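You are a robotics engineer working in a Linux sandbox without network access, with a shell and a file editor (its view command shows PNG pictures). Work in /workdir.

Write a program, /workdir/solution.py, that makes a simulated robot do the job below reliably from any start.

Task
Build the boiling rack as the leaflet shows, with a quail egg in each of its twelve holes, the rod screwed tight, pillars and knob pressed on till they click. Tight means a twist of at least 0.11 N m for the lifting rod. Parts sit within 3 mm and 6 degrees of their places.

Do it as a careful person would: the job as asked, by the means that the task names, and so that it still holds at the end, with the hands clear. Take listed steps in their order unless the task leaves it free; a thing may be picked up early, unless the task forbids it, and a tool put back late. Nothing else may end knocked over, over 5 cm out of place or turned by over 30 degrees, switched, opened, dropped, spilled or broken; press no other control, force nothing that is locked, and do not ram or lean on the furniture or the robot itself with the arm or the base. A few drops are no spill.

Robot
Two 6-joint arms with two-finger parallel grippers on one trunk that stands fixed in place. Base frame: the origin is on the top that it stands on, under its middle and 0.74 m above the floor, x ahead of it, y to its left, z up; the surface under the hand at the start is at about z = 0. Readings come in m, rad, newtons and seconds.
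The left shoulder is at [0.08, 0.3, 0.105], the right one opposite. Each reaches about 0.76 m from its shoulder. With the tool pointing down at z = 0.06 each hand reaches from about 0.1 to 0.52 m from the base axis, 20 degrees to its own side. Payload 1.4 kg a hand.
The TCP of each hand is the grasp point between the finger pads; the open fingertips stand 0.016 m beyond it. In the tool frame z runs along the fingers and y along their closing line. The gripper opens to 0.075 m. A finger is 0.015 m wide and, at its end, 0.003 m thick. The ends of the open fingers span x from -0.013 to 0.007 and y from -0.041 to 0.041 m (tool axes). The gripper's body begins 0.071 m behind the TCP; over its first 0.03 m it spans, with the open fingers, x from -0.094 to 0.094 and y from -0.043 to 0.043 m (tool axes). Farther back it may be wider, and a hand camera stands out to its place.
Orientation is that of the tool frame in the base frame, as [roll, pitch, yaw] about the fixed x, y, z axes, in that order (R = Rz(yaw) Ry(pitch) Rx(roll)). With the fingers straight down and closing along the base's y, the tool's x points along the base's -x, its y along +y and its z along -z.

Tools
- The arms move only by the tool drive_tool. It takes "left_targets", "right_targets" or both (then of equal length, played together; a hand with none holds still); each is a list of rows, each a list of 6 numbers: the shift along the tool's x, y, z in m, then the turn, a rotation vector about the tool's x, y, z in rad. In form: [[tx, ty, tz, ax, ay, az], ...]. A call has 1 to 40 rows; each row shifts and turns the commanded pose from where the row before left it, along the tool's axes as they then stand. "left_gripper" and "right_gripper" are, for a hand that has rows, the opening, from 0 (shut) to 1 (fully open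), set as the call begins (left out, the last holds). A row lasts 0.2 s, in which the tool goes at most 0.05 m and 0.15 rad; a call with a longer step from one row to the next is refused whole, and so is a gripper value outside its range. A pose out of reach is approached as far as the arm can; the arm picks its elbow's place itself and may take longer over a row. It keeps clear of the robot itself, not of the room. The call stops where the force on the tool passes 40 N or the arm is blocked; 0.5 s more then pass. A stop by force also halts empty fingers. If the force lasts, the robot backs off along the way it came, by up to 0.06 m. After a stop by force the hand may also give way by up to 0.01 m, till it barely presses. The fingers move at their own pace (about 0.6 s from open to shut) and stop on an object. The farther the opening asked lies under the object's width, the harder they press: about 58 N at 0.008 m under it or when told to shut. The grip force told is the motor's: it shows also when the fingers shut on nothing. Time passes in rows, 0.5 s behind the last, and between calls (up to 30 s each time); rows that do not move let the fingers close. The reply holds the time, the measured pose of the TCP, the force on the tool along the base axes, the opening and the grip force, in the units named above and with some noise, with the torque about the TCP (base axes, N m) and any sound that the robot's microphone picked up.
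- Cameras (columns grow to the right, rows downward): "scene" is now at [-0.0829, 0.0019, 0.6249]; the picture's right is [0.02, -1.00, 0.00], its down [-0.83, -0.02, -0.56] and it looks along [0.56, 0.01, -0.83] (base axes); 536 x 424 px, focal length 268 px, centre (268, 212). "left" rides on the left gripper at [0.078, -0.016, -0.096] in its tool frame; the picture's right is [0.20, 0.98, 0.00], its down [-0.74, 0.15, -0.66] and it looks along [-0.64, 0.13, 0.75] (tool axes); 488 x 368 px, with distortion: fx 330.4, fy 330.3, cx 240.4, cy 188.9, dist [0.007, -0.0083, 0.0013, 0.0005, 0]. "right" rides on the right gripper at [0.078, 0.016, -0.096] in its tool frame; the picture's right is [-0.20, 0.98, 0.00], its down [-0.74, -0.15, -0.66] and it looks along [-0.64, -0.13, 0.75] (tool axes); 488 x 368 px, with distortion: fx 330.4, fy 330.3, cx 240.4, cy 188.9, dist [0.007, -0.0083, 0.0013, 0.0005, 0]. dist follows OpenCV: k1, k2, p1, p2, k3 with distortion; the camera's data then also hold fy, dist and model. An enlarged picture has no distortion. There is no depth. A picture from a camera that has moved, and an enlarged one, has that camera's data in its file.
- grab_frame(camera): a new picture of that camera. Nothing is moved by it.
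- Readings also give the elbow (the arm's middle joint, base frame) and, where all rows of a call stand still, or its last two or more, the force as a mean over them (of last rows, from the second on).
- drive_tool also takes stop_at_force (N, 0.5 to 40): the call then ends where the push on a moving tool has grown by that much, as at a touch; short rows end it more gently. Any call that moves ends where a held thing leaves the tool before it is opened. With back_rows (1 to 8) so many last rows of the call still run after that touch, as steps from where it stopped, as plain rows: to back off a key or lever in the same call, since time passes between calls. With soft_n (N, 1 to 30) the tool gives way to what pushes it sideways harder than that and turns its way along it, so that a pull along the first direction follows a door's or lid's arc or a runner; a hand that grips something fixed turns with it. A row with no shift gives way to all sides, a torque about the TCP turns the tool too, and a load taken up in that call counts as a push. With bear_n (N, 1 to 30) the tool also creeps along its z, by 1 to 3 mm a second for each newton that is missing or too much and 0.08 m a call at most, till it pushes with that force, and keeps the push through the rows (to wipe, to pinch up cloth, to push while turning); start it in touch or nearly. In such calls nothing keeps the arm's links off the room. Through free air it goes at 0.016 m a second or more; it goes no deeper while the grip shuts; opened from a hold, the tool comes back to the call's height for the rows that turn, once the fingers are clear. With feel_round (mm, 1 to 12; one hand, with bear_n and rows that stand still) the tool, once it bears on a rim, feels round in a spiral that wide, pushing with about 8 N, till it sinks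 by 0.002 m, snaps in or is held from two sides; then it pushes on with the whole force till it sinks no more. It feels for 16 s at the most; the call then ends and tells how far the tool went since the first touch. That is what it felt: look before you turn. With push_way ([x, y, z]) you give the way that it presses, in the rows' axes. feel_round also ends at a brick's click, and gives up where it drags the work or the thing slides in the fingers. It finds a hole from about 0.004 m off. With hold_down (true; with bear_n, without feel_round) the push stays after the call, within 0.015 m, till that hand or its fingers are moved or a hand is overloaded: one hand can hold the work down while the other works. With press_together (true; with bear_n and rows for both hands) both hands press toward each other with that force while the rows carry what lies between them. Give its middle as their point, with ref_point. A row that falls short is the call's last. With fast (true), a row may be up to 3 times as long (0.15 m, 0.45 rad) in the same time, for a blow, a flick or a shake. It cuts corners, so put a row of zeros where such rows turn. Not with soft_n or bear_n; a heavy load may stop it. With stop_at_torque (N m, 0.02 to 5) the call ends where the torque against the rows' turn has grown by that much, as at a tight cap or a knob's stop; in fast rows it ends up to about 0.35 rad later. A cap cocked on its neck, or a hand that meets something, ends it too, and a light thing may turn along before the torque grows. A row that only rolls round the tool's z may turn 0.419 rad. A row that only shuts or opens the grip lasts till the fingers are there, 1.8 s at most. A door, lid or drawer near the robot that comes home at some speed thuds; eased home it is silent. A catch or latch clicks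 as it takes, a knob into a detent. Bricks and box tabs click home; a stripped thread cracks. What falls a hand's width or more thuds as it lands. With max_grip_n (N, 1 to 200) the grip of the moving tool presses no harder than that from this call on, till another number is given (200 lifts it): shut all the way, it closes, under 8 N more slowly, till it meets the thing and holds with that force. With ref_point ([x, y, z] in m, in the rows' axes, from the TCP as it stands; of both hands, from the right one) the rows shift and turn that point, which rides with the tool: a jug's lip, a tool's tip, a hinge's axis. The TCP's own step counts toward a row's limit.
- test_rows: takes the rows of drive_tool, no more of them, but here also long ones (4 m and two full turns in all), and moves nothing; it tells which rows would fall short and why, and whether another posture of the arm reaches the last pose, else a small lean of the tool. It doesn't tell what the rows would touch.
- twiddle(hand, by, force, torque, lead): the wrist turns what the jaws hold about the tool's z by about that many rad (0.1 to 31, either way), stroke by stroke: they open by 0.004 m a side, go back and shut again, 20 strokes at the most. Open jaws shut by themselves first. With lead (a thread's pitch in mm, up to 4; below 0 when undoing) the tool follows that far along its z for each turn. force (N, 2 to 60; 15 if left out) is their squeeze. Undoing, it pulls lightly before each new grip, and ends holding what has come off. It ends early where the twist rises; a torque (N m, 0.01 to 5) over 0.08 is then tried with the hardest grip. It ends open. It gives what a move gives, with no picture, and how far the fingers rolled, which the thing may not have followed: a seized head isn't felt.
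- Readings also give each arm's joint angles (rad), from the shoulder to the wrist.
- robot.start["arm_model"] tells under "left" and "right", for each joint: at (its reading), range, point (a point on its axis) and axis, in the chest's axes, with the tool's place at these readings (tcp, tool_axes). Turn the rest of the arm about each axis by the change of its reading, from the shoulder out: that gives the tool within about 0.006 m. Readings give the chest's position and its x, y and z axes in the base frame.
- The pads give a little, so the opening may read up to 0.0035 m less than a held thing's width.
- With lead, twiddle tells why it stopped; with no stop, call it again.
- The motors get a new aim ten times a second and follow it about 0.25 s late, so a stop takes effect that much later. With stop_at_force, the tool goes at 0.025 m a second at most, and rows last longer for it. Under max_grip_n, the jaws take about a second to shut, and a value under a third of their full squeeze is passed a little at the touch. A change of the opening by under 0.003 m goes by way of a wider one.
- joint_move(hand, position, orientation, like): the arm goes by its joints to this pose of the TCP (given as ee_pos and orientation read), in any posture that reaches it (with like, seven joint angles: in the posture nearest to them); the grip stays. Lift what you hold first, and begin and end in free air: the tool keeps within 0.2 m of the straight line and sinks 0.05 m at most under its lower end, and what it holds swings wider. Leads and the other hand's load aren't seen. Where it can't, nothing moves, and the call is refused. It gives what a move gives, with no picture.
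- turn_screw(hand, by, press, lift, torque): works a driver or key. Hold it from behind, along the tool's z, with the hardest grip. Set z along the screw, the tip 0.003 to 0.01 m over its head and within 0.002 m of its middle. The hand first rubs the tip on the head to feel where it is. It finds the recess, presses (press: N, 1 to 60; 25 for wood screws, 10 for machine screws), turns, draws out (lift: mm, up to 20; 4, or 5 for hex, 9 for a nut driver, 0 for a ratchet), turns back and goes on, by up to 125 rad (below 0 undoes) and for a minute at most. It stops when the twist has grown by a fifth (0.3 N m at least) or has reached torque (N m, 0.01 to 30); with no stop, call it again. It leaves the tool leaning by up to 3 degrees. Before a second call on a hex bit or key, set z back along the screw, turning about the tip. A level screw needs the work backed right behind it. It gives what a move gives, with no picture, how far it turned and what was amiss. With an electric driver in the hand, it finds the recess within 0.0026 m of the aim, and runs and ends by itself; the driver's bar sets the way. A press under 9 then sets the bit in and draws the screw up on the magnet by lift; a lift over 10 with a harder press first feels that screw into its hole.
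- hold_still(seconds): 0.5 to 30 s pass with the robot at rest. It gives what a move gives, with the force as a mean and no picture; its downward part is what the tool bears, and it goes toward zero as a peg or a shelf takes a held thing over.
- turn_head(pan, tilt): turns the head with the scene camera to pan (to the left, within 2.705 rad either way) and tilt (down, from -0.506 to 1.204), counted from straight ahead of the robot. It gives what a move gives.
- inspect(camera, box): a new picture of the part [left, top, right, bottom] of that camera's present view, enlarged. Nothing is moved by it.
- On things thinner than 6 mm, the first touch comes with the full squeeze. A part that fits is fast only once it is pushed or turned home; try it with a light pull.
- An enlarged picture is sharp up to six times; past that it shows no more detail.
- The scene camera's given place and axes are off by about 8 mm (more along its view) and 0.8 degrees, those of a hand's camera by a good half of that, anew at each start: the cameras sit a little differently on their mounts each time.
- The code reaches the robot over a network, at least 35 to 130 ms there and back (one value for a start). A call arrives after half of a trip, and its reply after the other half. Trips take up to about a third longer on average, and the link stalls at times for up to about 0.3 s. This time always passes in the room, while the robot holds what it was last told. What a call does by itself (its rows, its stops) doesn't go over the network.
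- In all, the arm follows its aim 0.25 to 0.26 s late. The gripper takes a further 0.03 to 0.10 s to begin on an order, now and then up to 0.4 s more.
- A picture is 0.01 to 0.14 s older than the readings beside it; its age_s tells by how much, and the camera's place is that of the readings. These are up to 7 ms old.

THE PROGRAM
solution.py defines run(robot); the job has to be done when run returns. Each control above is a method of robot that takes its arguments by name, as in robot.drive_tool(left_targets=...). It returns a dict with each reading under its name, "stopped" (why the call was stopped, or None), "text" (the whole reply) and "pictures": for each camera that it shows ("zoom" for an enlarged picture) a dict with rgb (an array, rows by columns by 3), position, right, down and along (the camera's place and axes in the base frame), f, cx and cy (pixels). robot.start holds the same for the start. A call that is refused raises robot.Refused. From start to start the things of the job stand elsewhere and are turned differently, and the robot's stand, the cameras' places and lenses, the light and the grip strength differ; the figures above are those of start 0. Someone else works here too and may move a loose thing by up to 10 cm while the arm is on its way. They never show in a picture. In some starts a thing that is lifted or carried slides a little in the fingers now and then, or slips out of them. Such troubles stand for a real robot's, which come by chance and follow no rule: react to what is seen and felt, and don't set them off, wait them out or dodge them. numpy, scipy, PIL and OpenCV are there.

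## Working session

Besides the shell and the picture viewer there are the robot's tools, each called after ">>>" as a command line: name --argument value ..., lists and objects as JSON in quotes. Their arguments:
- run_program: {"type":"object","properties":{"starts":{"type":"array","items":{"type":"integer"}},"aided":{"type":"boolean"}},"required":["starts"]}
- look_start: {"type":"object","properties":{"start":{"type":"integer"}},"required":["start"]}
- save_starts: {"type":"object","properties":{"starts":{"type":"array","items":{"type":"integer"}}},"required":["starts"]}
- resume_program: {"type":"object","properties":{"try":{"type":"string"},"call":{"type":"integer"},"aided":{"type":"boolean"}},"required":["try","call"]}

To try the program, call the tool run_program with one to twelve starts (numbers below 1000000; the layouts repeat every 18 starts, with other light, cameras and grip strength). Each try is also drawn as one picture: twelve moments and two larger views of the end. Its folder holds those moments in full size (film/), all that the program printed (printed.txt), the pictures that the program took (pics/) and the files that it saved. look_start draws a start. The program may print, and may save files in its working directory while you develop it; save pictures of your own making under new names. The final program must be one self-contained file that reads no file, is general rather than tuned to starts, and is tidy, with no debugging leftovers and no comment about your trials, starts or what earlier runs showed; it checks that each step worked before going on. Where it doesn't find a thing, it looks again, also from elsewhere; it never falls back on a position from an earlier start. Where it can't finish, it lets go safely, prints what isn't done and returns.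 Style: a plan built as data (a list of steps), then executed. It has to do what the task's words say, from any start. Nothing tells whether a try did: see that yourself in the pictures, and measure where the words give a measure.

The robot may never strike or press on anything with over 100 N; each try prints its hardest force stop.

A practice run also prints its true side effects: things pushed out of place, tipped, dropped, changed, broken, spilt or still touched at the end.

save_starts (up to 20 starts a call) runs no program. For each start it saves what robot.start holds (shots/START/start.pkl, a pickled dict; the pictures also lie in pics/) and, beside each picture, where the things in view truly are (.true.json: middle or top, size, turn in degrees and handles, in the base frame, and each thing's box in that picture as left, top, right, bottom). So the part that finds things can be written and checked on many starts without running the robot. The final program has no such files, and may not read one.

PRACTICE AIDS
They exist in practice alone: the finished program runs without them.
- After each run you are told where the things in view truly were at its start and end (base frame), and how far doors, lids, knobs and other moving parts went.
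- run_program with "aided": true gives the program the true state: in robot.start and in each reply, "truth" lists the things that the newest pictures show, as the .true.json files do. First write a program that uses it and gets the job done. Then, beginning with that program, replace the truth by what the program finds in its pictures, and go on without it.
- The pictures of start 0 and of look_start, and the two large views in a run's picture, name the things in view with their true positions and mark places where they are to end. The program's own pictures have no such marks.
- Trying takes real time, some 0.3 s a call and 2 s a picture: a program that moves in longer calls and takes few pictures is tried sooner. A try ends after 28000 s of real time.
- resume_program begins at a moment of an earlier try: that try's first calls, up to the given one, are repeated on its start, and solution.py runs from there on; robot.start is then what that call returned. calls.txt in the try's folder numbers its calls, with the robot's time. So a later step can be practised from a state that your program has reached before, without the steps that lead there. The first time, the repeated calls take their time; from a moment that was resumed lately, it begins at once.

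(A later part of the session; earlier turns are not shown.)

```bash
cd /workdir && cat src/30_*.py src/40_*.py
```

```text
# ---------------------------------------------------------------- pictures

class View:
    """A picture, and the pose T of its camera in the room."""

    def __init__(self, camera, picture, T=None):
        self.camera, self.picture, self.rgb = camera, picture, picture["rgb"]
        self.size = np.array(self.rgb.shape[1::-1])
        self.focal = np.array([picture["f"], picture.get("fy", picture["f"])])
        self.centre = np.array([picture["cx"], picture["cy"]]) - 0.5
        self.distortion = picture.get("dist", [0] * 5)
        self.told = pose(picture["position"], rotvec(np.c_[picture["right"], picture["down"], picture["along"]]))
        self.T = self.told if T is None else T

    @property
    def eye(self):
        return self.T[:3, 3]

    def project(self, points):
        local = (np.asarray(points) - self.eye) @ self.T[:3, :3]
        x, y = np.moveaxis(np.clip(local[..., :2] / np.maximum(local[..., 2:], 1e-3), -1.5, 1.5), -1, 0)
        k1, k2, p1, p2, k3 = self.distortion
        r2 = x * x + y * y
        gain = 1 + r2 * (k1 + r2 * (k2 + r2 * k3))
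        bent = [x * gain + 2 * p1 * x * y + p2 * (r2 + 2 * x * x), y * gain + p1 * (r2 + 2 * y * y) + 2 * p2 * x * y]
        return np.stack(bent, -1) * self.focal + self.centre

    def on_level(self, pixels, z):
        """Where the rays of these pixels meet the level plane at height z."""
        flat = (np.asarray(pixels) - self.centre) / self.focal
        rays = np.concatenate([flat, np.ones_like(flat[..., :1])], -1) @ self.T[:3, :3].T
        return self.eye + rays * (z - self.eye[2]) / np.minimum(rays[..., 2:], -1e-3)

    def ground(self):
        """For each pixel, its place on the table."""
        return self.on_level(np.moveaxis(np.indices(self.size[::-1])[::-1], 0, -1), 0.0)

    def shows(self, pixels, border=3):
        return np.all((pixels > border) & (pixels < self.size - 1 - border), -1)

    def scale(self, point):
        """Pixels a metre at this point."""
        return self.focal[0] / max((point - self.eye) @ self.T[:3, 2], 1e-3)

    def reduced(self, factor):
        """This view with fewer pixels."""
        factor = min(factor, 1)
        scaled = {key: self.picture[key] * factor for key in ("f", "fy", "cx", "cy") if key in self.picture}
        rgb = cv2.resize(self.rgb, None, fx=factor, fy=factor, interpolation=cv2.INTER_AREA)
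        return View(self.camera, {**self.picture, **scaled, "rgb": rgb}, self.T)

    @cached_property
    def smooth(self):
        return cv2.GaussianBlur(self.rgb.astype(np.float32), (0, 0), 0.7)

    @cached_property
    def blueness(self):
        return (self.smooth[..., 2] + 2) / (self.smooth[..., 0] + 4)

    @cached_property
    def wood_blueness(self):
        wood = (self.blueness < 0.72) & (self.smooth[..., 0] > 50) & (self.smooth[..., 0] < 245)
        return float(np.median(self.blueness[wood])) if wood.sum() > 500 else 0.48

    @cached_property
    def wood(self):
        red, green = self.smooth[..., 0], self.smooth[..., 1]
        plain = (self.blueness < self.wood_blueness + 0.14) & (green > 0.5 * red) & (red > 35)
        return (plain | (red > 245) & (green > 170) & (self.blueness < 0.85)).astype(np.float32)

    @cached_property
    def greyness(self):
        """Near zero on wood in any light, high on metal."""
        return self.smooth[..., 2] - self.wood_blueness * self.smooth[..., 0]

    @cached_property
    def edge_maps(self):
        """For eight directions: how clearly each pixel lies on a sharp edge across that direction."""
        fine = np.log(self.smooth + 25)
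        fine -= cv2.GaussianBlur(fine, (0, 0), 2.5)
        gx, gy = cv2.Sobel(fine, -1, 1, 0) / 8, cv2.Sobel(fine, -1, 0, 1) / 8
        across = np.array([norm(gx * np.float32(np.cos(a)) + gy * np.float32(np.sin(a)), axis=-1)
                           for a in around(16)[:8]])
        lengthwise = np.roll(across, 4, 0)
        return (across - lengthwise) / (across + lengthwise + 0.02)


def grab(robot, camera, T=None):
    return View(camera, robot.grab_frame(camera=camera)["pictures"][camera], T)


def zoom(robot, view, corner, size):
    """A new, enlarged picture of a part of the view."""
    box = np.round(np.r_[corner, corner + size]).astype(int).tolist()
    return View(view.camera, robot.inspect(camera=view.camera, box=box)["pictures"]["zoom"], view.T)


def enlarge(robot, view, point, radius):
    """A new, enlarged picture of what lies within radius of point."""
    size = view.size * np.clip(2 * radius * view.scale(point) / view.size[1], 1 / 6, 0.95)
    return zoom(robot, view, np.clip(view.project(point) - size / 2, 0, view.size - size), size)


def sample(image, pixels):
    pixels = np.asarray(pixels, np.float32)
    grid = pixels.reshape(-1, pixels.shape[-2], 2)
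    found = cv2.remap(image, grid[..., 0], grid[..., 1], cv2.INTER_CUBIC, borderMode=cv2.BORDER_REPLICATE)
    return found.reshape(pixels.shape[:-1] + image.shape[2:])


class Outline:
    """The edges of a shape that a view shows, given things that may hide them."""

    def __init__(self, view, shape, T, covers=(), spacing=3):
        self.view, self.shape = view, shape
        points, ways = shape.edges(apply(inv(T), view.eye), max(spacing / view.scale(T[:3, 3]), 0.5 * MM))
        seen = view.shows(view.project(apply(T, points)))
        lines = sight_lines(apply(T, points), view.eye, 2 * MM, 110) if covers else None
        for cover in covers:
            seen[seen] &= ~cover(lines[seen]).any(1)
        self.points, self.ways = points[seen], ways[seen]

    def pixels(self, T):
        return self.view.project(apply(T, self.points))

    def normals(self, T):
        way = unit(self.view.project(apply(T, self.points + 1e-4 * self.ways)) - self.pixels(T))
        return np.c_[-way[:, 1], way[:, 0]]

    def directions(self, T):
        return np.round(heading(self.normals(T).T) / np.pi * 8).astype(int) % 8

    def score(self, T, shifts):
        """How well the picture's edges agree with the outline, for each of these shifts of the shape."""
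        middle = apply(T, self.points.mean(0))
        offsets = self.view.project(middle + shifts) - self.view.project(middle)
        at = np.clip(np.round(self.pixels(T) + offsets[:, None]).astype(int), 0, self.view.size - 1)
        return self.view.edge_maps[self.directions(T), at[..., 1], at[..., 0]].mean(1)

    def search(self, T, reach):
        """The picture's edge next to each point: its pixel, the normal and a weight."""
        pixels, normals = self.pixels(T), self.normals(T)
        steps = np.arange(-reach - 1, reach + 1.01, 0.5)
        line = pixels[:, None] + steps[:, None] * normals[:, None]
        if isinstance(self.shape, Plate):
            profile = sample(self.view.greyness, line)
            slope = (profile[:, 2:] - profile[:, :-2]) / 8
        else:
            aside = (normals[:, ::-1] * [1, -1])[:, None]
            profile = sum(sample(self.view.smooth, line + k * aside) for k in (-1, 0, 1)) / 3
            slope = norm(profile[:, 2:] - profile[:, :-2], axis=-1) / 8
        steps = steps[2:-2]
        before, here, after = slope[:, :-2], slope[:, 1:-1], slope[:, 2:]
        peaks = np.where((here >= before) & (here >= after) & (here > 0.25), here, 0)
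        best = np.arange(len(pixels)), np.argmax(np.sqrt(peaks) * (1 - 0.6 * (steps / reach) ** 2), 1)
        bend = np.minimum(before[best] - 2 * here[best] + after[best], -1e-6)
        offset = steps[best[1]] + 0.25 * np.clip((before[best] - after[best]) / bend, -1, 1)
        return pixels + normals * offset[:, None], normals, np.minimum(peaks[best], 1)


class Fit:
    """Lays a shape's edges on those of one or more views.

    slack gives how far the pose may lie from the expected one: three shifts and three turns, in the
    room's axes. T is the fitted pose, share the part of the edges that was found, count their number.
    """

    def __init__(self, views, shape, T, slack, covers=(), reach=2 * MM, expected=None):
        self.T, self.share, self.count = T, 0.0, 0
        self.outlines = [o for o in (Outline(v, shape, T, covers) for v in views) if len(o.points) > 8]
        if not self.outlines:
            return
        expected = T if expected is None else expected
        prior = np.r_[1 / np.maximum(slack, 1e-6) ** 2, 30]
        swell = 0.0
        for part in (1, 0.7, 0.45, 0.25, 0, 0):
            reaches = [max(2, round(part * reach * o.view.scale(self.T[:3, 3]))) for o in self.outlines]
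            found = [o.search(self.T, r) for o, r in zip(self.outlines, reaches)]
            targets, normals, strength = (np.concatenate(each) for each in zip(*found))
            width = np.repeat(reaches, [len(o.points) for o in self.outlines]) / 4
            for _ in range(4):
                error = np.sum((targets - self.pixels(self.T)) * normals, 1) - swell
                slopes = np.c_[self.slopes(normals), np.full(len(error), float(isinstance(shape, Plate)))]
                weight = strength / (1 + (error / width) ** 2) ** 2
                self.information = slopes.T @ (slopes * weight[:, None]) + np.diag(prior)
                pull = slopes.T @ (weight * error) - prior * np.r_[between(expected, self.T), swell]
                step = np.linalg.solve(self.information, pull)
                self.T, swell = moved(self.T, step[:3], step[3:6]), swell + step[6]
        self.matched = (strength > 0) & (abs(error) < 0.8)
        self.count, self.share = int(self.matched.sum()), float(self.matched.mean())

    def pixels(self, T):
        return np.vstack([outline.pixels(T) for outline in self.outlines])

    def agreement(self):
        return float(np.mean([outline.score(self.T, np.zeros((1, 3))) for outline in self.outlines] or [0]))

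    def slopes(self, normals):
        here = self.pixels(self.T)
        return np.transpose([np.sum((self.pixels(moved(self.T, d[:3], d[3:])) - here) * normals, 1) / 1e-5
                             for d in np.eye(6) * 1e-5])


def slack(across=0.0, up=0.0, tip=0.0, spin=0.0):
    return np.array([across, across, up, tip, tip, spin])


def grid(span, step, first=(1, 0, 0), second=(0, 1, 0)):
    ticks = np.arange(-round(span / step), round(span / step) + 1) * step
    return (ticks[None, :, None] * np.array(first) + ticks[:, None, None] * np.array(second))


def locate(view, shape, T, span, give, covers=()):
    """Fits a shape that lies within span of the pose T, from coarse to fine. give is the fit's slack."""
    coarse = view.reduced(2200 / view.scale(T[:3, 3]))
    outline, guess = Outline(coarse, shape, T, covers, 2), T
    if len(outline.points) > 8:
        ways = view.T[:3, :2].T if give[2] > 0.5 * MM else np.eye(3)[:2]
        shifts = grid(span, 0.5 * MM, *ways).reshape(-1, 3)
        middle = apply(T, UP * shape.height / 2)
        turned = [turned_about(middle, spin) @ T for spin in np.linspace(-1, 1, 1 + 2 * int(give[5] / 0.04)) * give[5]]
        turn, shift = divmod(np.argmax([outline.score(each, shifts) for each in turned]), len(shifts))
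        T = turned[turn]
        guess = moved(T, shifts[shift])
    fits = []
    for fit in (Fit([coarse], shape, guess, give, covers, 1.3 * MM), Fit([view], shape, T, give, covers, 1 * MM)):
        for _ in range(2):
            fit = Fit([view], shape, fit.T, give, covers, 0.5 * MM, expected=moved(T, fit.T[:3, 3] - T[:3, 3]))
            fits.append(fit)
    return max(fits, key=lambda fit: fit.share)


def plate_guesses(view, T, span, scales=(1.0,), count=1):
    """Poses within span of T, in its plane, at which the view shows a disc with six egg holes."""
    cell, half = 2 * MM, 50
    plan = sample(np.sqrt(np.maximum(view.greyness, 0) + 10), view.project(apply(T, grid(span + half * cell, cell))))

    def band(image):
        return cv2.GaussianBlur(image, (0, 0), 1) - cv2.GaussianBlur(image, (0, 0), 4)

    plan, found = band(plan), []
    for scale in scales:
        for angle in np.arange(-30, 30, 5) * DEG:
            cells = apply(pose(turn=-UP * angle), grid(half * cell, cell)) / scale
            metal = (norm(cells, axis=-1) < Plate.radius) & (norm(cells[:, :, None] - EGG_HOLES, axis=-1).min(-1) > 10.5 * MM)
            match = cv2.matchTemplate(plan, band(metal.astype(np.float32)), cv2.TM_CCORR_NORMED)
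            for _ in range(count):
                _, value, _, at = cv2.minMaxLoc(match)
                cv2.circle(match, at, half, 0, -1)
                guess = T @ pose([*(np.array(at) - len(match) // 2) * cell, 0], UP * angle)
                guess[:3, 3] = view.eye + (guess[:3, 3] - view.eye) / scale
                found.append((value, guess))
    return distinct(found, 0.1)[:count]


def distinct(scored, gap):
    """Of (score, pose) pairs, the poses from the best down that keep this gap from every better one."""
    kept = []
    for _, T in sorted(scored, key=lambda pair: -pair[0]):
        if all(norm(T[:3, 3] - other[:3, 3]) > gap for other in kept):
            kept.append(T)
    return kept


class Speckles:
    """The pattern on an egg's shell, which shows how the egg has turned since."""

    def __init__(self, view, T):
        self.pivot = UP * 0.54 * EGG.height
        flat = grid(0.8, 0.05).reshape(-1, 3)
        flat = flat[norm(flat, axis=1) < 0.8]
        sight = along([0, 0, 0], unit(apply(inv(T), view.eye) - self.pivot))
        self.points = EGG.surface(apply(sight, flat + np.outer(np.sqrt(1 - norm(flat, axis=1) ** 2), UP)))
        self.shades = unit(sample(self.pattern(view, T), view.project(apply(T, self.points))))

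    @staticmethod
    def pattern(view, T):
        millimetre = view.scale(T[:3, 3]) * MM
        mask = np.zeros(view.rgb.shape[:2], np.float32)
        cv2.fillConvexPoly(mask, cv2.convexHull(Outline(view, EGG, T).pixels(T).astype(np.int32)), 1)
        mask = cv2.erode(mask, np.ones((5, 5)))
        fine, coarse = (cv2.GaussianBlur(np.log(view.smooth[..., 1] + 10) * mask, (0, 0), width * millimetre)
                        / (cv2.GaussianBlur(mask, (0, 0), width * millimetre) + 1e-6) for width in (0.35, 1.2))
        return np.tanh((fine - coarse) / 0.04) * mask

    def match(self, view, T):
        """The pose T, turned till the pattern agrees best with the view, and how well it agrees."""
        pattern, pivot = self.pattern(view, T), apply(T, self.pivot)
        for span, step in [(20, 4), (3, 1), (0.6, 0.3)]:
            ticks = np.arange(-span, span + 0.01, step) * DEG
            turns = Rotation.from_rotvec(np.stack(np.meshgrid(ticks, ticks, ticks), -1).reshape(-1, 3))
            spokes = (apply(T, self.points) - pivot) @ turns.inv().as_matrix()
            agreement = unit(sample(pattern, view.project(pivot + spokes))) @ self.shades
            T = pose(pivot, turns[np.argmax(agreement)].as_rotvec()) @ pose(-pivot) @ T
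        return T, agreement.max()

# ---------------------------------------------------------------- the arms

JOINTS = [0, 1, 3, 4, 5, 6]
PARKED = np.array([-0.2, -0.45, 1.6, 1.4, 1.57, 0.0])
LOOKOUTS = [PARKED + [swing, 0, 0, -0.5, 0, 0] for swing in (0.6, 1.2)]
FRICTION = np.array([3, 8, 7, 4, 6, 4]) * 1e-3  # how far each joint stays short of its aim
SHIVER = np.array([ring(r, 2.1 * k, 1.2 * r * (-1) ** k) for k, r in enumerate(np.linspace(3 * MM, 0.6 * MM, 7))])
FULL_OPENING = 75 * MM
FINGERTIP = np.array([6.0, 0.0, 15.5]) * MM  # the corner that the hand's camera sees


def tool_pose(point, yaw, lean, pinch=(0, 0, 0)):
    """The tool with its camera facing along yaw, its fingers leaning that way, and pinch (tool frame) at point."""
    return pose(point, UP * yaw) @ pose(turn=[0, np.pi - lean, 0]) @ pose(-np.asarray(pinch, float))


class Arm:
    """One arm: its kinematics with the errors found by calibration, its camera and its moves."""

    def __init__(self, robot, name):
        self.robot, self.name, self.side = robot, name, 1 if name == "left" else -1
        model, chest = robot.start["arm_model"][name], np.array(robot.start["chest position"])
        self.home, self.limits = np.array(model["at"])[JOINTS], np.array(model["range"])[JOINTS]
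        self.points, self.axes = np.array(model["point"])[JOINTS] + chest, unit(np.array(model["axis"])[JOINTS])
        self.home_tool = pose(model["tcp"] + chest, rotvec(np.transpose(model["tool_axes"])))
        self.offsets, self.sag, self.shift, self.tip = np.zeros(6), np.zeros(6), np.zeros(3), np.zeros(3)
        self.reply, self.aim, self.opening = robot.start, self.home.copy(), FULL_OPENING
        self.mount = inv(self.told_pose()) @ self.lens().told
        self.load, self.sounds, self.darts, self.calibrated = None, [], 0, False

    def read(self, what):
        return np.array(self.reply[f"{self.name}_{what}"])

    @property
    def joints(self):
        return self.read("joint angles")[JOINTS]

    @property
    def width(self):
        return float(self.read("width"))

    def told_pose(self):
        return pose(self.read("ee_pos"), Rotation.from_euler("xyz", self.read("orientation")).as_rotvec())

    def chain(self, q):
        """The tool's pose and the Jacobian of an arm without errors."""
        R, t, axes, points = np.eye(3), np.zeros(3), np.empty((6, 3)), np.empty((6, 3))
        for i, (axis, point) in enumerate(zip(self.axes, self.points)):
            axes[i], points[i] = R @ axis, R @ point + t
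            R = R @ rot(axis * (q[i] - self.home[i]))
            t = points[i] - R @ point
        T = np.eye(4)
        T[:3, :3], T[:3, 3] = R, t
        T = T @ self.home_tool
        return T, np.vstack([np.cross(axes, T[:3, 3] - points).T, axes.T])

    def bend(self, q):
        """How far the hand's weight bends each joint."""
        T, J = self.chain(q)
        return -self.sag * (J[2] + np.cross(J[3:].T, T[:3, :3] @ [-0.04, 0, -0.11])[:, 2])

    def pose_at(self, q):
        q = q + self.offsets
        T = self.chain(q + self.bend(q))[0]
        return moved(T, self.shift + T[:3, :3] @ self.tip)

    @property
    def T(self):
        return self.pose_at(self.joints)

    def jacobian(self, point):
        """How the joints shift and turn this point of the tool frame."""
        T, J = self.chain(self.joints + self.offsets)
        J[:3] += np.cross(J[3:].T, T[:3, :3] @ point).T
        return J

    def bearings(self, T):
        """Roughly how far the arm has to swing, and the hand to roll, for the tool pose T."""
        swing = heading(apply(T, [-0.044, 0, -0.165]) - self.points[0])
        return swing, wrapped(heading(T[:, 1]) - np.pi / 2 - swing)

    def solve(self, goal, margin=0.05):
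        """The joint readings that put the tool at goal, or None if it is out of reach."""
        goal = moved(goal, -self.shift - goal[:3, :3] @ self.tip)
        swing, roll = self.bearings(goal)
        q = np.array([swing * self.axes[0, 2], 0.4, 1.5, 1.0, np.pi / 2, roll * np.sign(self.axes[5, 2])])
        for _ in range(16):
            T, J = self.chain(q)
            error = between(T, goal)
            if norm(error) < 2e-5:
                q = q - self.offsets - self.bend(q)
                return q if self.leeway(q) > margin else None
            step = J.T @ np.linalg.solve(J @ J.T + 1e-6 * np.eye(6), error)
            q = q + step * min(1, 0.6 / abs(step).max())
        return None

    def leeway(self, q):
        """The angle left before a joint meets its end."""
        both = np.array([q, q + self.offsets])
        return min((both - self.limits[:, 0]).min(), (self.limits[:, 1] - both).min())

    def leaning(self, T, angle):
        """T with the fingers leaning farther outward by this angle."""
        return moved(T, turn=unit(np.cross(T[:3, 3] - self.points[0], UP)) * angle)

    def solve_leaning(self, goal):
        """Like solve, but the tool may lean outward as far as it takes."""
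        options = (self.solve(self.leaning(goal, lean * DEG), 0.02) for lean in range(0, 50, 4))
        return next((q for q in options if q is not None), None)

    def reach(self, point):
        return norm((point - self.points[0])[:2])

    def cover(self, T=None):
        """A test for points that lie in the hand."""
        into_tool, width = inv(self.T if T is None else T), self.width

        def inside(points):
            local = apply(into_tool, points)
            near = (norm(local, axis=-1) < 0.25) & (local[..., 0] < 0.01) & (local[..., 2] < 0.02)
            near[near] = hand_distance(local[near], width, self.side) < 1 * MM
            return near
        return inside

    def drive(self, path, stride=0.045, opening=None, **options):
        """Moves through these joint aims, with at least one row for each. Tells whether it got through."""
        rows, aim = [], self.aim
        for q in path:
            count = 1
            while True:
                poses = [self.chain(step)[0] for step in np.linspace(aim, q, count + 1)]
                steps = np.array([between(np.eye(4), inv(a) @ b) for a, b in zip(poses, poses[1:])])
                excess = max(norm(steps[:, :3], axis=1).max() / stride, norm(steps[:, 3:], axis=1).max() / 0.145)
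                if excess <= 1:
                    break
                count = max(count + 1, int(count * excess))
            rows, aim = rows + steps.tolist(), np.array(q, float)
        if opening is not None:
            self.opening = float(np.clip(opening, 0, FULL_OPENING))
            options[f"{self.name}_gripper"] = self.opening / FULL_OPENING
        for first in range(0, len(rows), 40):
            self.note(self.robot.drive_tool(**{f"{self.name}_targets": rows[first:first + 40]}, **options))
            if self.reply["stopped"] or "out of reach" in self.reply["text"]:
                self.aim = self.joints
                return False
        self.aim = aim
        return True

    def note(self, reply):
        self.reply = reply
        self.sounds += [str(reply["heard"])] if reply.get("heard") else []

    def heard(self, *words):
        return any(word in sound for sound in self.sounds for word in words)

    def relax(self):
        """Ends all pushing."""
        self.drive([self.joints])

    def rest(self, rows=1, **options):
        self.drive([self.aim] * rows, **options)

    def line(self, goal, start=None):
        """Joint aims along the straight line to goal."""
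        start = self.pose_at(self.aim) if start is None else start
        change = between(start, goal)
        count = int(max(norm(change[:3]) / 0.015, norm(change[3:]) / 0.14)) + 1
        path = [self.solve(moved(start, *np.split(change * part, 2)), 0.005) for part in np.arange(1, count + 1) / count]
        if any(q is None for q in path):
            raise Trouble(f"the {self.name} hand can't reach along its way")
        return path

    @property
    def slop(self):
        """How far the aim must lie under the tool before it sinks."""
        return abs(self.chain(self.joints)[1][2]) @ FRICTION

    @property
    def lag(self):
        """How far the aim lies under the tool."""
        return (self.T - self.pose_at(self.aim))[2, 3]

    def glide(self, goal, stride=0.012, **options):
        """Goes straight to goal, aiming as much beyond it as the joints will trail."""
        path = self.line(goal, self.T)
        return self.drive(path + FRICTION * np.tanh((path[-1] - self.joints) / (2 * FRICTION)), stride, **options)

    def step(self, shift, detours=(), **options):
        """Shifts the aim, by way of these offsets from its new place."""
        goal = moved(self.pose_at(self.aim), shift)
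        return self.drive([self.line(moved(goal, d), goal)[-1] for d in [*detours, np.zeros(3)]], 0.012, **options)

    def nudge(self, shift):
        """A fine shift. To break the joints' friction, the aim darts past its place or circles in on it."""
        self.darts = 0 if norm(shift[:2]) > 1.6 * MM or self.darts > 2 else self.darts + 1
        if self.darts:
            self.step(0.7 * shift, [2 * MM * unit(shift)])
        else:
            goal = moved(self.T, shift)
            self.drive([self.line(moved(goal, d), goal)[-1] for d in [*SHIVER, np.zeros(3)]])
            self.aim += 0.6 * (self.joints - self.aim)  # the robot's own aim drifts; here it shows

    def lens(self, T=None):
        """A view that tells how the hand's camera projects from the pose T."""
        return View(self.name, self.robot.start["pictures"][self.name], T)

    def look(self, point=None, radius=0.0):
        """A picture from the hand's camera; with a point, an enlarged one of its surroundings."""
        if point is None:
            return grab(self.robot, self.name, self.T @ self.mount)
        return enlarge(self.robot, self.lens(self.T @ self.mount), point, radius)

    def calibrate(self, sightings, pictures):
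        """Fits the arm's errors to (joint readings, true camera pose) pairs. Returns the misfit of each."""
        self.mount = moved(self.mount, FINGERTIP - [0, 0.75 * MM * self.side, 0] - self.fingertips(pictures))
        mount = self.mount
        spread = np.r_[[0.05] * 6, [1e-4, 0.03, 0.05, 0.08, 0.08, 1e-4], [0.015] * 3, [0.01] * 3, [0.002] * 3]
        usual = np.r_[np.zeros(9), 0.1, 0.1, np.zeros(10)]
        play = np.array([2.2, 0.9, 0.9, 1.0, 1.6, 1.3]) * 1e-3
        whiten = []
        for q, _ in sightings:
            J = self.chain(q)[1] * play
            whiten.append(inv(np.linalg.cholesky(J @ J.T + np.diag(np.repeat([0.4 * MM, 0.08 * DEG], 3) ** 2))))

        def misfit(scaled):
            self.offsets, self.sag, self.shift, turn, self.tip = np.split(usual + scaled * spread, [6, 12, 15, 18])
            self.mount = pose(FINGERTIP, turn) @ pose(-FINGERTIP) @ mount
            return np.array([W @ between(self.pose_at(q), camera @ inv(self.mount))
                             for W, (q, camera) in zip(whiten, sightings)])

        best = least_squares(lambda x: np.r_[misfit(x).ravel(), x], np.zeros(21), loss="soft_l1", f_scale=2.5).x
        return norm(misfit(best), axis=1)

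    def fingertips(self, views):
        """Where the open fingers' tips show in the tool frame. The median of the views blurs all else away."""
        view = self.lens(self.mount)
        image = np.percentile([v.smooth[..., 0] for v in views], 60, axis=0).astype(np.float32)
        spread = np.outer([-1, 1], [0, FULL_OPENING / 2 + 1 * MM, 0])
        tips = []
        for expected in view.project(FINGERTIP + spread):
            pixels = expected + grid(55, 0.25, (1, 0), (0, 1))
            patch = sample(image, pixels)
            dark = patch < (np.percentile(patch, 1) + np.percentile(patch, 55)) / 2
            _, labels = cv2.connectedComponents(dark.astype(np.uint8))
            finger = pixels[labels == np.bincount(labels[-1][dark[-1]]).argmax()]
            outward = unit(np.diff(view.project(FINGERTIP + spread), axis=0)[0])[::-1] * [1, -1]
            extent = finger @ outward
            end = finger[extent > extent.max() - 2.5].mean(0)
            tips.append(end + outward * (extent.max() - end @ outward))
        return least_squares(lambda tip: (view.project(tip + spread) - tips).ravel(), FINGERTIP).x
```

```bash
cd /workdir && cat src/50_*.py src/60_*.py
```

```text
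# ---------------------------------------------------------------- the things on the table

class Thing:
    """A part at the pose T. Once it has a carrier (a plate or an arm), it moves with that."""

    def __init__(self, shape, T):
        self.shape, self.carrier, self.local, self.speckles, self.taken_from = shape, None, T, None, T

    @property
    def T(self):
        return self.carrier.T @ self.local if self.carrier else self.local

    @T.setter
    def T(self, T):
        self.local = inv(self.carrier.T) @ T if self.carrier else T

    def attach(self, carrier):
        T, self.carrier = self.T, carrier
        self.T = T

    @property
    def fallen(self):
        return bool(tilt(self.T) > 1)

    @property
    def in_cup(self):
        return self.shape is EGG and not self.carrier and not self.fallen

    @property
    def middle(self):
        return apply(self.T, UP * self.shape.height / 2)

    def cloud(self):
        return apply(self.T, self.shape.cloud)

    def cover(self, margin=0.5 * MM):
        into_thing, middle = inv(self.T), self.middle
        extent = norm(self.cloud() - middle, axis=1).max() + margin

        def inside(points):
            near = abs(points[..., 0] - middle[0]) < extent
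            near[near] = self.shape.contains(apply(into_thing, points[near]), margin)
            return near
        return inside


def find_plates(robot, wide):
    """The base and the upper tier as the head camera sees them, by their shapes."""
    found = {}
    for guess in plate_guesses(wide, pose([0.35, 0, 0.01]), 0.55, count=4):
        view = enlarge(robot, wide, guess[:3, 3], 0.09)
        guess = plate_guesses(view, guess, 0.02, (0.96, 1, 1.04))[0]
        fit = Fit([view], BASE, guess, slack(0.03, 0.03, 0.05, 0.1), reach=4 * MM)
        fit = Fit([view], BASE, fit.T, slack(0.03, 0.03, 0.05, 0.1))
        if fit.share < 0.6:
            continue
        dbg("plate", fit.share, Fit([view], HUB, fit.T, slack(0.3 * MM)).agreement())
        turns = [fit.T, fit.T @ pose(turn=UP * 60 * DEG)]
        if Fit([view], HUB, fit.T, slack(0.3 * MM)).agreement() > 0.33:
            fits = [Fit([view], TIER, T, slack(0.03, 0.03, 0.05, 0.1)) for T in turns]
            found.setdefault(TIER, max(fits, key=lambda f: f.count).T)
        else:
            pegs = [sum(Outline(view, PEG, T @ pose(place)).score(T @ pose(place), np.zeros((1, 3)))[0]
                        for place in PEG_PLACES) for T in turns]
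            found.setdefault(BASE, turns[np.argmax(pegs)])
        if len(found) == 2:
            break
    return found


def spot(view, shape, lie, least):
    """(score, pose) wherever the view shows the outline of the shape, in the pose lie but for a level shift."""
    middle = apply(lie, UP * shape.height / 2)
    pad, (width, height) = view.size[1] // 2, view.size
    maps = np.pad(view.edge_maps, ((0, 0), (pad, pad), (pad, pad)))
    score = np.zeros((height, width), np.float32)
    for rows in np.array_split(np.arange(height), height // 60):
        for columns in np.array_split(np.arange(width), width // 60):
            centre = np.array([columns.mean(), rows.mean()])
            T = moved(lie, view.on_level(centre, middle[2]) - middle)
            if norm(T[:3, 3] - view.eye) > 1.2:
                continue
            outline = Outline(view, shape, T, spacing=2)
            offsets = np.round(outline.pixels(T) - centre).astype(int).clip(-pad, pad) + pad + [columns[0], rows[0]]
            total = sum(maps[d, y:y + len(rows), x:x + len(columns)] for d, (x, y) in zip(outline.directions(T), offsets))
            score[rows[0]:rows[-1] + 1, columns[0]:columns[-1] + 1] = total / max(len(offsets), 20)
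    peaks = np.argwhere((score > least) & (score == cv2.dilate(score, np.ones((11, 11)))))
    return [(score[y, x], moved(lie, view.on_level([x, y], middle[2]) - middle)) for y, x in peaks]


def looks_like(view, shape, T):
    """Whether the colours on and around a thing at T suit this shape."""
    level = (0.6 if shape is EGG else 0.75) * shape.height
    body = np.vstack([ring(part * shape.radius, around(12), level) for part in (0.3, 0.55, 0.75)])
    red, green, blue = np.percentile(sample(view.smooth, view.project(apply(T, body))), 68, axis=0)
    if shape is EGG:
        cup = np.median(sample(view.smooth[..., 1], view.project(apply(T, ring(18 * MM, around(24))))))
        bright = green > min(1.15 * cup, 240) or tilt(T) > 1
        return bright and 0.75 * red < green and blue < (view.wood_blueness + 0.38) * red and red > 70
    on_wood = sample(view.wood, view.project(ring(shape.radius + 9 * MM, around(24)) + T[:3, 3])).mean() > 0.3
    if shape is KNOB:
        return on_wood and green < 0.5 * red
    return on_wood and green > 0.55 * red and red > 45 and (tilt(T) < 1 or stands_out(view, shape, T))


def stands_out(view, shape, T):
    """Whether a thing at T fills a patch that has wood all round it. Upright metal doesn't: it mirrors the wood."""
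    outside = np.ones(view.wood.shape, np.uint8)
    cv2.fillConvexPoly(outside, cv2.convexHull(view.project(apply(T, shape.cloud)).round().astype(np.int32)), 0)
    distance = cv2.distanceTransform(outside, cv2.DIST_L2, 3) / view.scale(T[:3, 3])
    patch, border = view.wood[distance == 0], view.wood[(distance > 0) & (distance < 8 * MM)]
    return patch.size > 0 and border.mean() - patch.mean() > (0.62 if shape is PILLAR else 0.35)


def tipped(shape, bearing, angle):
    """The pose of a part on the table that is tipped by this angle toward this bearing."""
    T = pose(turn=UP * bearing) @ pose(turn=[0, angle, 0])
    return moved(T, -UP * apply(T, shape.cloud)[:, 2].min())


def lying(shape, bearing):
    return tipped(shape, bearing, {KNOB: 70.4, ROD: 85.2}.get(shape, 90) * DEG)


class Room:
    """What is known of the table: the parts, and the places where something else may stand."""
    BEARINGS = np.arange(-100, 101) * DEG
    WANTED = {EGG: 12, KNOB: 1, ROD: 1, PILLAR: 3}

    def __init__(self, robot):
        self.robot = robot
        self.arms = [Arm(robot, "left"), Arm(robot, "right")]
        self.things, self.base, self.tier = [], None, None
        self.wide, self.wood, self.horizon, self.clutter = None, 0, None, None

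    def look(self, point, radius):
        return enlarge(self.robot, self.wide, point, radius)

    def all_of(self, shape):
        return [thing for thing in self.things if thing.shape is shape]

    def loose(self, shape):
        return [thing for thing in self.all_of(shape) if not thing.carrier]

    def mounted(self):
        return [thing for thing in self.things if thing.carrier and thing.carrier is self.base]

    def vacant(self, seat):
        return all(norm((thing.local - seat)[:3, 3]) > 0.012 for thing in self.mounted())

    @property
    def top_plate(self):
        return self.tier if self.tier in self.mounted() else self.base

    def nearer_arm(self, point):
        return min(self.arms, key=lambda arm: arm.reach(point))

    def missing(self):
        return [shape for shape, count in self.WANTED.items() if len(self.all_of(shape)) < count]

    def near(self, point, radius, but=()):
        return [t for t in self.things if t not in but and norm((t.middle - point)[:2]) < radius + t.shape.radius]

    def covers(self, point, but=()):
        """Tests for all that may hide something at this point."""
        cups = [Thing(CUP, egg.T) for egg in self.near(point, 0.06) if egg.in_cup]
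        return [thing.cover() for thing in self.near(point, 0.13, but) + cups] + [arm.cover() for arm in self.arms]

    def level(self):
        """Finds both plates, and sets the head camera's pose right by the level base. Tells whether it could."""
        wide = grab(self.robot, "scene", self.wide and self.wide.T)
        plates = find_plates(self.robot, wide)
        if len(plates) < 2:
            return False
        correction = np.eye(4) if self.wide else levelled(plates[BASE], BASE_TOP) @ inv(plates[BASE])
        self.wide, wide.T = wide, correction @ wide.T
        self.base = Thing(BASE, levelled(correction @ plates[BASE], BASE_TOP))
        self.tier = Thing(TIER, levelled(correction @ plates[TIER], Plate.thickness))
        self.things = [self.base, self.tier]
        return True

    def fit_plate(self, view, plate):
        covers = self.covers(plate.middle, but=[plate])
        guess = Fit([view], plate.shape, plate.T, slack(0.01, 0.3 * MM, 0.003, 0.05), covers, 5 * MM).T
        give = slack(0.01, 0, 0, 0.05) if plate is self.base else slack(0.01, 2 * MM, 0.01, 0.05)
        return Fit([view], plate.shape, guess, give, covers, 1.5 * MM)

    def see_plate(self, plate):
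        """The exact pose of a plate, by the head camera."""
        fit = self.fit_plate(self.look(plate.middle, 0.085), plate)
        dbg("head sees", plate.shape.name, fit.share, fit.count, between(plate.T, fit.T) * [1e3, 1e3, 1e3, 57.3, 57.3, 57.3])
        if fit.share < 0.35 or fit.count < (25 if plate is self.base else 60):
            raise Trouble(f"the head camera doesn't find the {plate.shape.name}")
        return fit.T

    def refind(self, plate):
        """Finds a plate that may have been shifted and turned, with all that is fitted to it."""
        body, found = plate.carrier or plate, []
        before, offset = body.T, inv(plate.T) @ body.T
        for guess in [plate.T] + plate_guesses(self.look(plate.middle, 0.2), plate.T, 0.12, count=2):
            view = self.look(guess[:3, 3], 0.09)
            for turn in wrapped(around(6)):
                body.T = guess @ pose(turn=UP * turn) @ offset
                fit = self.fit_plate(view, plate)
                body.T = fit.T @ offset
                marks = [Thing(boss, plate.T @ pose(place)) for place, boss in plate.shape.bosses]
                marks += [thing for thing in self.things if thing.carrier is body and thing is not plate]
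                signs = sum(Fit([view], mark.shape, mark.T, slack(0.3 * MM), reach=MM).agreement() for mark in marks)
                found += [(fit.count / 100 + signs - 0.15 * abs(turn), body.T)] * (fit.share > 0.55)
        body.T = levelled(distinct(found, 1)[0], before[2, 3]) if found else before
        dbg("REFOUND", plate.shape.name, between(before, body.T) * [1e3, 1e3, 1e3, 57.3, 57.3, 57.3])
        if not found:
            raise Trouble(f"the head camera doesn't find the {plate.shape.name}")

    def refresh(self):
        """Finds the rack and the loose parts anew, for any of them may have been moved."""
        self.things = [thing for thing in self.things if thing.carrier or isinstance(thing.shape, Plate)]
        for plate in [self.top_plate] + self.loose(TIER):
            self.refind(plate)
        self.survey()

    def survey(self):
        self.map_table()
        self.search(self.wide)
        self.map_clutter()

    def map_table(self):
        """Notes how far the bare table is seen to reach, and where unknown things stand on it."""
        self.wide = wide = grab(self.robot, "scene", self.wide.T)
        _, labels, stats, _ = cv2.connectedComponentsWithStats(
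            cv2.morphologyEx(wide.wood, cv2.MORPH_OPEN, np.ones((5, 5))).astype(np.uint8))
        self.wood = np.maximum(self.wood, labels == 1 + np.argmax(stats[1:, cv2.CC_STAT_AREA])).astype(np.float32)
        spans = np.arange(0.1, 1.2, 0.004)
        rays = wide.eye * [1, 1, 0] + ring(spans, self.BEARINGS[:, None])
        self.horizon = median_filter(((sample(self.wood, wide.project(rays)) > 0.5) * spans).max(1), 5)

    def beyond(self, points):
        """How far points lie past the end of the bare table, where a leaflet or a wall begins."""
        offset = np.moveaxis(points - self.wide.eye, -1, 0)
        return np.hypot(*offset[:2]) - np.interp(heading(offset), self.BEARINGS, self.horizon)

    def map_clutter(self):
        ground = self.wide.ground()
        unknown = (self.wood < 0.5) & (self.beyond(ground) < -0.01)
        for thing in self.things:
            shadow = self.wide.on_level(self.wide.project(thing.middle), 0.0)
            unknown &= norm(ground - shadow, axis=-1) > max(thing.shape.radius + 0.02, 1.5 * thing.middle[2] + 0.04)
        self.clutter = cv2.GaussianBlur(unknown.astype(np.float32), (0, 0), 5)

    def risk(self, points):
        """A measure for how far these points stray among things that were not measured."""
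        low = np.clip((0.17 - points[:, 2]) / 0.04, 0, 1)
        past = np.maximum(self.beyond(points) + 0.015 - 0.1 * points[:, 2], 0)
        return past.max() / 0.01 + 2 * (low * sample(self.clutter, self.wide.project(points))).max()

    def tiles(self, view):
        """Enlarged pictures that together show what the view has of the table within the arms' reach."""
        ground = view.ground()
        size = view.size * min(view.focal[0] / view.eye[2] / 1500, 0.6)
        reach = np.min([norm(ground - arm.points[0], axis=-1) for arm in self.arms], 0)
        todo = (view.wood > 0.5) & (self.beyond(ground) < 0) & (reach < 0.66) & (ground[..., 0] > 0.03)
        corners = np.vstack([np.argwhere(todo)[:, ::-1], view.size // 2])
        low, high = np.clip([corners.min(0) - [0, 0.2 * size[1]], corners.max(0) - size], 0, view.size - size)
        xs, ys = (np.linspace(a, b, int(abs(b - a) / (0.8 * s)) + 2).astype(int) for a, b, s in zip(low, high, size))
        return [zoom(self.robot, view, np.array([x, y]), size) for x in xs for y in ys
                if todo[y:y + int(size[1]), x:x + int(size[0])].mean() > 0.04]

    def search(self, view):
        """Looks the view over for the parts that aren't known yet: standing ones first, then fallen ones."""
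        tiles = self.tiles(view) if self.missing() else []
        for shape in self.missing():
            self.confirm(view, tiles, shape, [pose(UP * {EGG: EGG_IN_CUP, ROD: BOARD_TOP}.get(shape, 0))])
        if ROD in self.missing():
            self.confirm(view, tiles, ROD, [pose(UP * BOARD_TOP, turn) for angle in (5, 10)
                                            for turn in ring(angle * DEG, around(angle + 2))])
        tiles = [tile.reduced(0.7) for tile in tiles]
        for shape in self.missing():
            bearings = around({PILLAR: 36, ROD: 72}.get(shape, 18))
            self.confirm(view, tiles, shape, [lying(shape, bearing) for bearing in bearings])

    def confirm(self, wide, tiles, shape, lies):
        """Takes a closer look at each place where the shape seems to lie so, and notes those where it does."""
        least = {EGG: 0.3, KNOB: 0.25}.get(shape, 0.2 if tilt(lies[0]) < 1 else 0.16)
        seen = [(score, T) for view in tiles for lie in lies for score, T in spot(view, shape, lie, least)
                if self.beyond(T[:3, 3]) < 0.012 and looks_like(view, shape, T)]
        fresh = [T for T in distinct(seen, 0.015) if self.unclaimed(Thing(shape, T))]
        wanted, found = self.WANTED[shape] - len(self.all_of(shape)), []
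        for T in fresh[:wanted + 8 + len(lies) // 2]:
            thing = Thing(shape, T)
            view = enlarge(self.robot, wide, thing.middle, 0.7 * shape.height)
            covers = self.covers(thing.middle) + [Thing(CUP, T).cover()] * thing.in_cup
            fit = locate(view, shape, T, 5 * MM, slack(5 * MM, 0, 0.05 * (shape is ROD), 0.17 * thing.fallen), covers)
            dbg("candidate", shape.name, tilt(fit.T) / DEG, heading(fit.T[:, 2]) / DEG, fit.T[:3, 3] * 1000, "score", max(s for s, U in seen if U is T), "share", fit.share, fit.count, "agree", fit.agreement())
            merit = fit.share + fit.agreement()
            if merit > (0.85 if shape is EGG or thing.fallen else 0.98) and fit.count > (20 if shape is EGG else 45):
                found.append((merit, fit.T))
            if len(distinct([pair for pair in found if pair[0] > 1.15], 0.02)) >= wanted:
                break
        for T in distinct(found, 0.01):
            if shape in self.missing() and self.unclaimed(Thing(shape, T)):
                self.things.append(Thing(shape, T))

    def unclaimed(self, thing):
        """Whether neither a known thing nor one of the robot's posts is at this one's place."""
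        return norm((POSTS[:, :3] - thing.middle)[:, :2], axis=1).min() > 0.065 and not any(
            isinstance(other.shape, Plate) or other.cover(0.5 * thing.shape.radius)(thing.middle[None])[0]
            for other in self.near(thing.middle, 0.9 * thing.shape.radius))

    def bare_spots(self):
        """Places on the table with nothing near them."""
        spots = grid(0.5, 0.025).reshape(-1, 3) + [0.65, 0, 0]
        around_each = self.wide.project(spots[:, None] + np.vstack([ring(r, around(12)) for r in (0.015, 0.03, 0.045)]))
        bare = (sample(self.wide.wood, around_each).min(1) > 0.5) & self.wide.shows(around_each).all(1)
        return spots[bare & (cKDTree(self.obstacles()[:, :2]).query(spots[:, :2])[0] > 0.055)]

    def obstacles(self, but=()):
        """Points on all that is known to stand on the table."""
        clouds = [thing.cloud() for thing in self.things if thing not in but]
        return np.vstack(clouds + [apply(egg.T, CUP.cloud) for egg in self.things if egg.in_cup])


# ---------------------------------------------------------------- getting about

HAND_CORNERS = np.array([[x, side * y, z] for side in (-1, 1) for x, y, z in [
    (6, 25, 16), (-38, 35, -20), (-97, 45, -55), (-90, 45, -95), (8, 45, -65), (-80, 25, -170), (45, 25, -105),
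    (100, 35, -92), (110, 30, -115)]]) * MM


def clearance(arm, T, width, cloud):
    """How near the hand at T comes to the cloud's points, to the table or to the robot's own posts."""
    near = cloud[norm(cloud - T[:3, 3], axis=1) < 0.24]
    gaps = hand_distance(apply(inv(T), np.vstack([POSTS[:, :3], near])), width, arm.side)
    gaps[:len(POSTS)] -= POSTS[:, 3]
    return min(gaps.min(), apply(T, HAND_CORNERS[HAND_CORNERS[:, 2] < 0])[:, 2].min())


def travel(room, arm, q, opening=None):
    """Takes the arm to these joint readings by the shortest way that clears everything."""
    cloud = room.obstacles(but=[arm.load])
    tree = cKDTree(cloud)
    carried = apply(arm.load.local, arm.load.shape.cloud) if arm.load else np.zeros((1, 3))
    width = max(arm.width, opening or 0)

    def trouble_at(joints):
        T = arm.pose_at(joints)
        gap = min(clearance(arm, T, width, cloud), tree.query(apply(T, carried))[0].min())
        return gap, room.risk(apply(T, np.vstack([HAND_CORNERS, carried[::15]]))), T[:3, 3]

    def via(joints, height, reach):
        T = arm.pose_at(joints)
        inward = (arm.points[0] - T[:3, 3]) * [1, 1, 0] * max(1 - reach / arm.reach(T[:3, 3]), 0)
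        return arm.solve_leaning(moved(T, inward + UP * max(height - T[2, 3], 0)))

    ends, options = [trouble_at(arm.aim), trouble_at(q)], []
    for height, reach in [(0, 1)] + [(h, r) for h in (0.1, 0.14, 0.18, 0.22, 0.27) for r in (1, 0.4, 0.32)]:
        path = [via(arm.aim, height, 1), via(arm.aim, height, reach), via(q, height, reach), via(q, height, 1)]
        path = [arm.aim] + [p for p in path if p is not None] + [q]
        path = [a for a, b in zip(path, path[1:]) if abs(a - b).max() > 0.01] + [q]
        cost = 0.0
        for a, b in zip(path, path[1:]):
            for joints in np.linspace(a, b, int(abs(a - b).max() / 0.06) + 2)[1:]:
                gap, risk, at = trouble_at(joints)
                wanted = min(0.025, *(end_gap + 0.15 * norm((at - end_at)[:2]) for end_gap, _, end_at in ends))
                cost = max(cost, (wanted - gap) / 0.003, risk - max(end[1] for end in ends))
        options.append((cost, path))
        if cost < 0.7:
            break
    cost, path = min(options, key=lambda option: option[0])
    dbg("travel", arm.name, "option", len(options), "cost", cost) if cost > 0.7 else None
    if not arm.drive(path[1:] or path, opening=opening):
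        raise Trouble(f"the {arm.name} arm was stopped on its way")


def park(room, arm):
    if abs(arm.aim - PARKED).max() > 0.05:
        travel(room, arm, PARKED)


def sight_plate(room, arm, plate, view, rough=False):
    """Sets the pose of the hand camera's view right by the plate's holes. Tells whether it could."""
    covers = room.covers(plate.middle, but=[plate])
    guess = plate.T
    if rough:
        guess = plate_guesses(view, guess, 0.07, (0.9, 0.95, 1, 1.05, 1.1))[0]
        guess = Fit([view], plate.shape, guess, slack(0.03, 0.03, 0.12, 0.12), covers, 6 * MM).T
    guess = Fit([view], plate.shape, guess, slack(0.01, 0.01, 0.03, 0.03), covers, 5 * MM).T
    fit = Fit([view], plate.shape, guess, slack(0.01, 0.01, 0.03, 0.03), covers, 1.5 * MM)
    dbg("sight", plate.shape.name, "share", fit.share, fit.count, between(plate.T, fit.T) * [1e3, 1e3, 1e3, 57.3, 57.3, 57.3]) if rough or fit.share < 0.8 else None
    if fit.share < 0.5 or fit.count < 60:
        return False
    view.T = plate.T @ inv(fit.T) @ view.T
    return True


def viewpoints(room, arm, count):
    """Postures, as unlike each other as may be, in which the hand's camera sees a plate from a safe height."""
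    cloud, chance, found = room.obstacles(), np.random.default_rng(0), []
    for plate in [room.base, room.base, room.tier] * 250:
        yaw = heading(plate.middle - arm.points[0]) + chance.uniform(-1.6, 1.6)
        T = tool_pose([0, 0, 0], yaw, chance.uniform(-0.1, 0.6)) @ pose(turn=[chance.uniform(-0.3, 0.3), 0, 0])
        ahead = np.array([chance.uniform(-0.2, 0.2), chance.uniform(-0.25, -0.15), 1]) * chance.uniform(0.2, 0.3)
        T = moved(T, plate.middle - apply(T @ arm.mount, ahead))
        if T[2, 3] > 0.085 and room.risk(apply(T, HAND_CORNERS)) < 0.3 and clearance(arm, T, FULL_OPENING, cloud) > 0.05:
            q = arm.solve(T, 0.1)
            found += [] if q is None else [(q, plate)]
    chosen = found[:1]
    while len(chosen) < min(count, len(found)):
        chosen.append(max(found, key=lambda f: min(norm((f[0] - c[0]) * [2, 2, 1.5, 1, 2, 0.6]) for c in chosen)))
    dbg("viewpoints", arm.name, len(found))
    return sorted(chosen, key=lambda c: c[0][5])


def calibrate(room, arm):
    """Finds the arm's errors from where its camera truly is, by the plates, in several postures."""
    sightings, views = [], []
    for q, plate in viewpoints(room, arm, 10):
        travel(room, arm, q, FULL_OPENING)
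        arm.rest()
        views.append(arm.look())
        if sight_plate(room, arm, plate, views[-1], rough=True):
            sightings.append((arm.joints, views[-1].T))
    park(room, arm)
    for plate in (room.base, room.tier):
        if norm(between(plate.T, room.see_plate(plate)) * [1, 1, 0, 0, 0, 0.1]) > 2 * MM:
            raise Trouble(f"the {plate.shape.name} has been moved")
    while len(sightings) >= 6:
        misfit = arm.calibrate(sightings, views)
        dbg("calibrated", arm.name, "misfit", misfit, "off", arm.offsets / DEG, "sag", arm.sag, "shift", arm.shift / MM, "mount", arm.mount[:3, 3] / MM)
        arm.calibrated = misfit.max() < 8
        if arm.calibrated:
            return
        del sightings[np.argmax(misfit)]
    raise Trouble(f"the {arm.name} hand's camera doesn't find the plates")


def look_elsewhere(room):
    """While parts are missing: swings an arm over the table, which bares what it hid and lends its camera."""
    for arm in room.arms[::-1]:
        for posture in LOOKOUTS:
            if room.missing():
                travel(room, arm, posture)
                arm.rest()
                room.survey()
            if room.missing() and arm.calibrated:
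                room.search(arm.look())
        park(room, arm)
```

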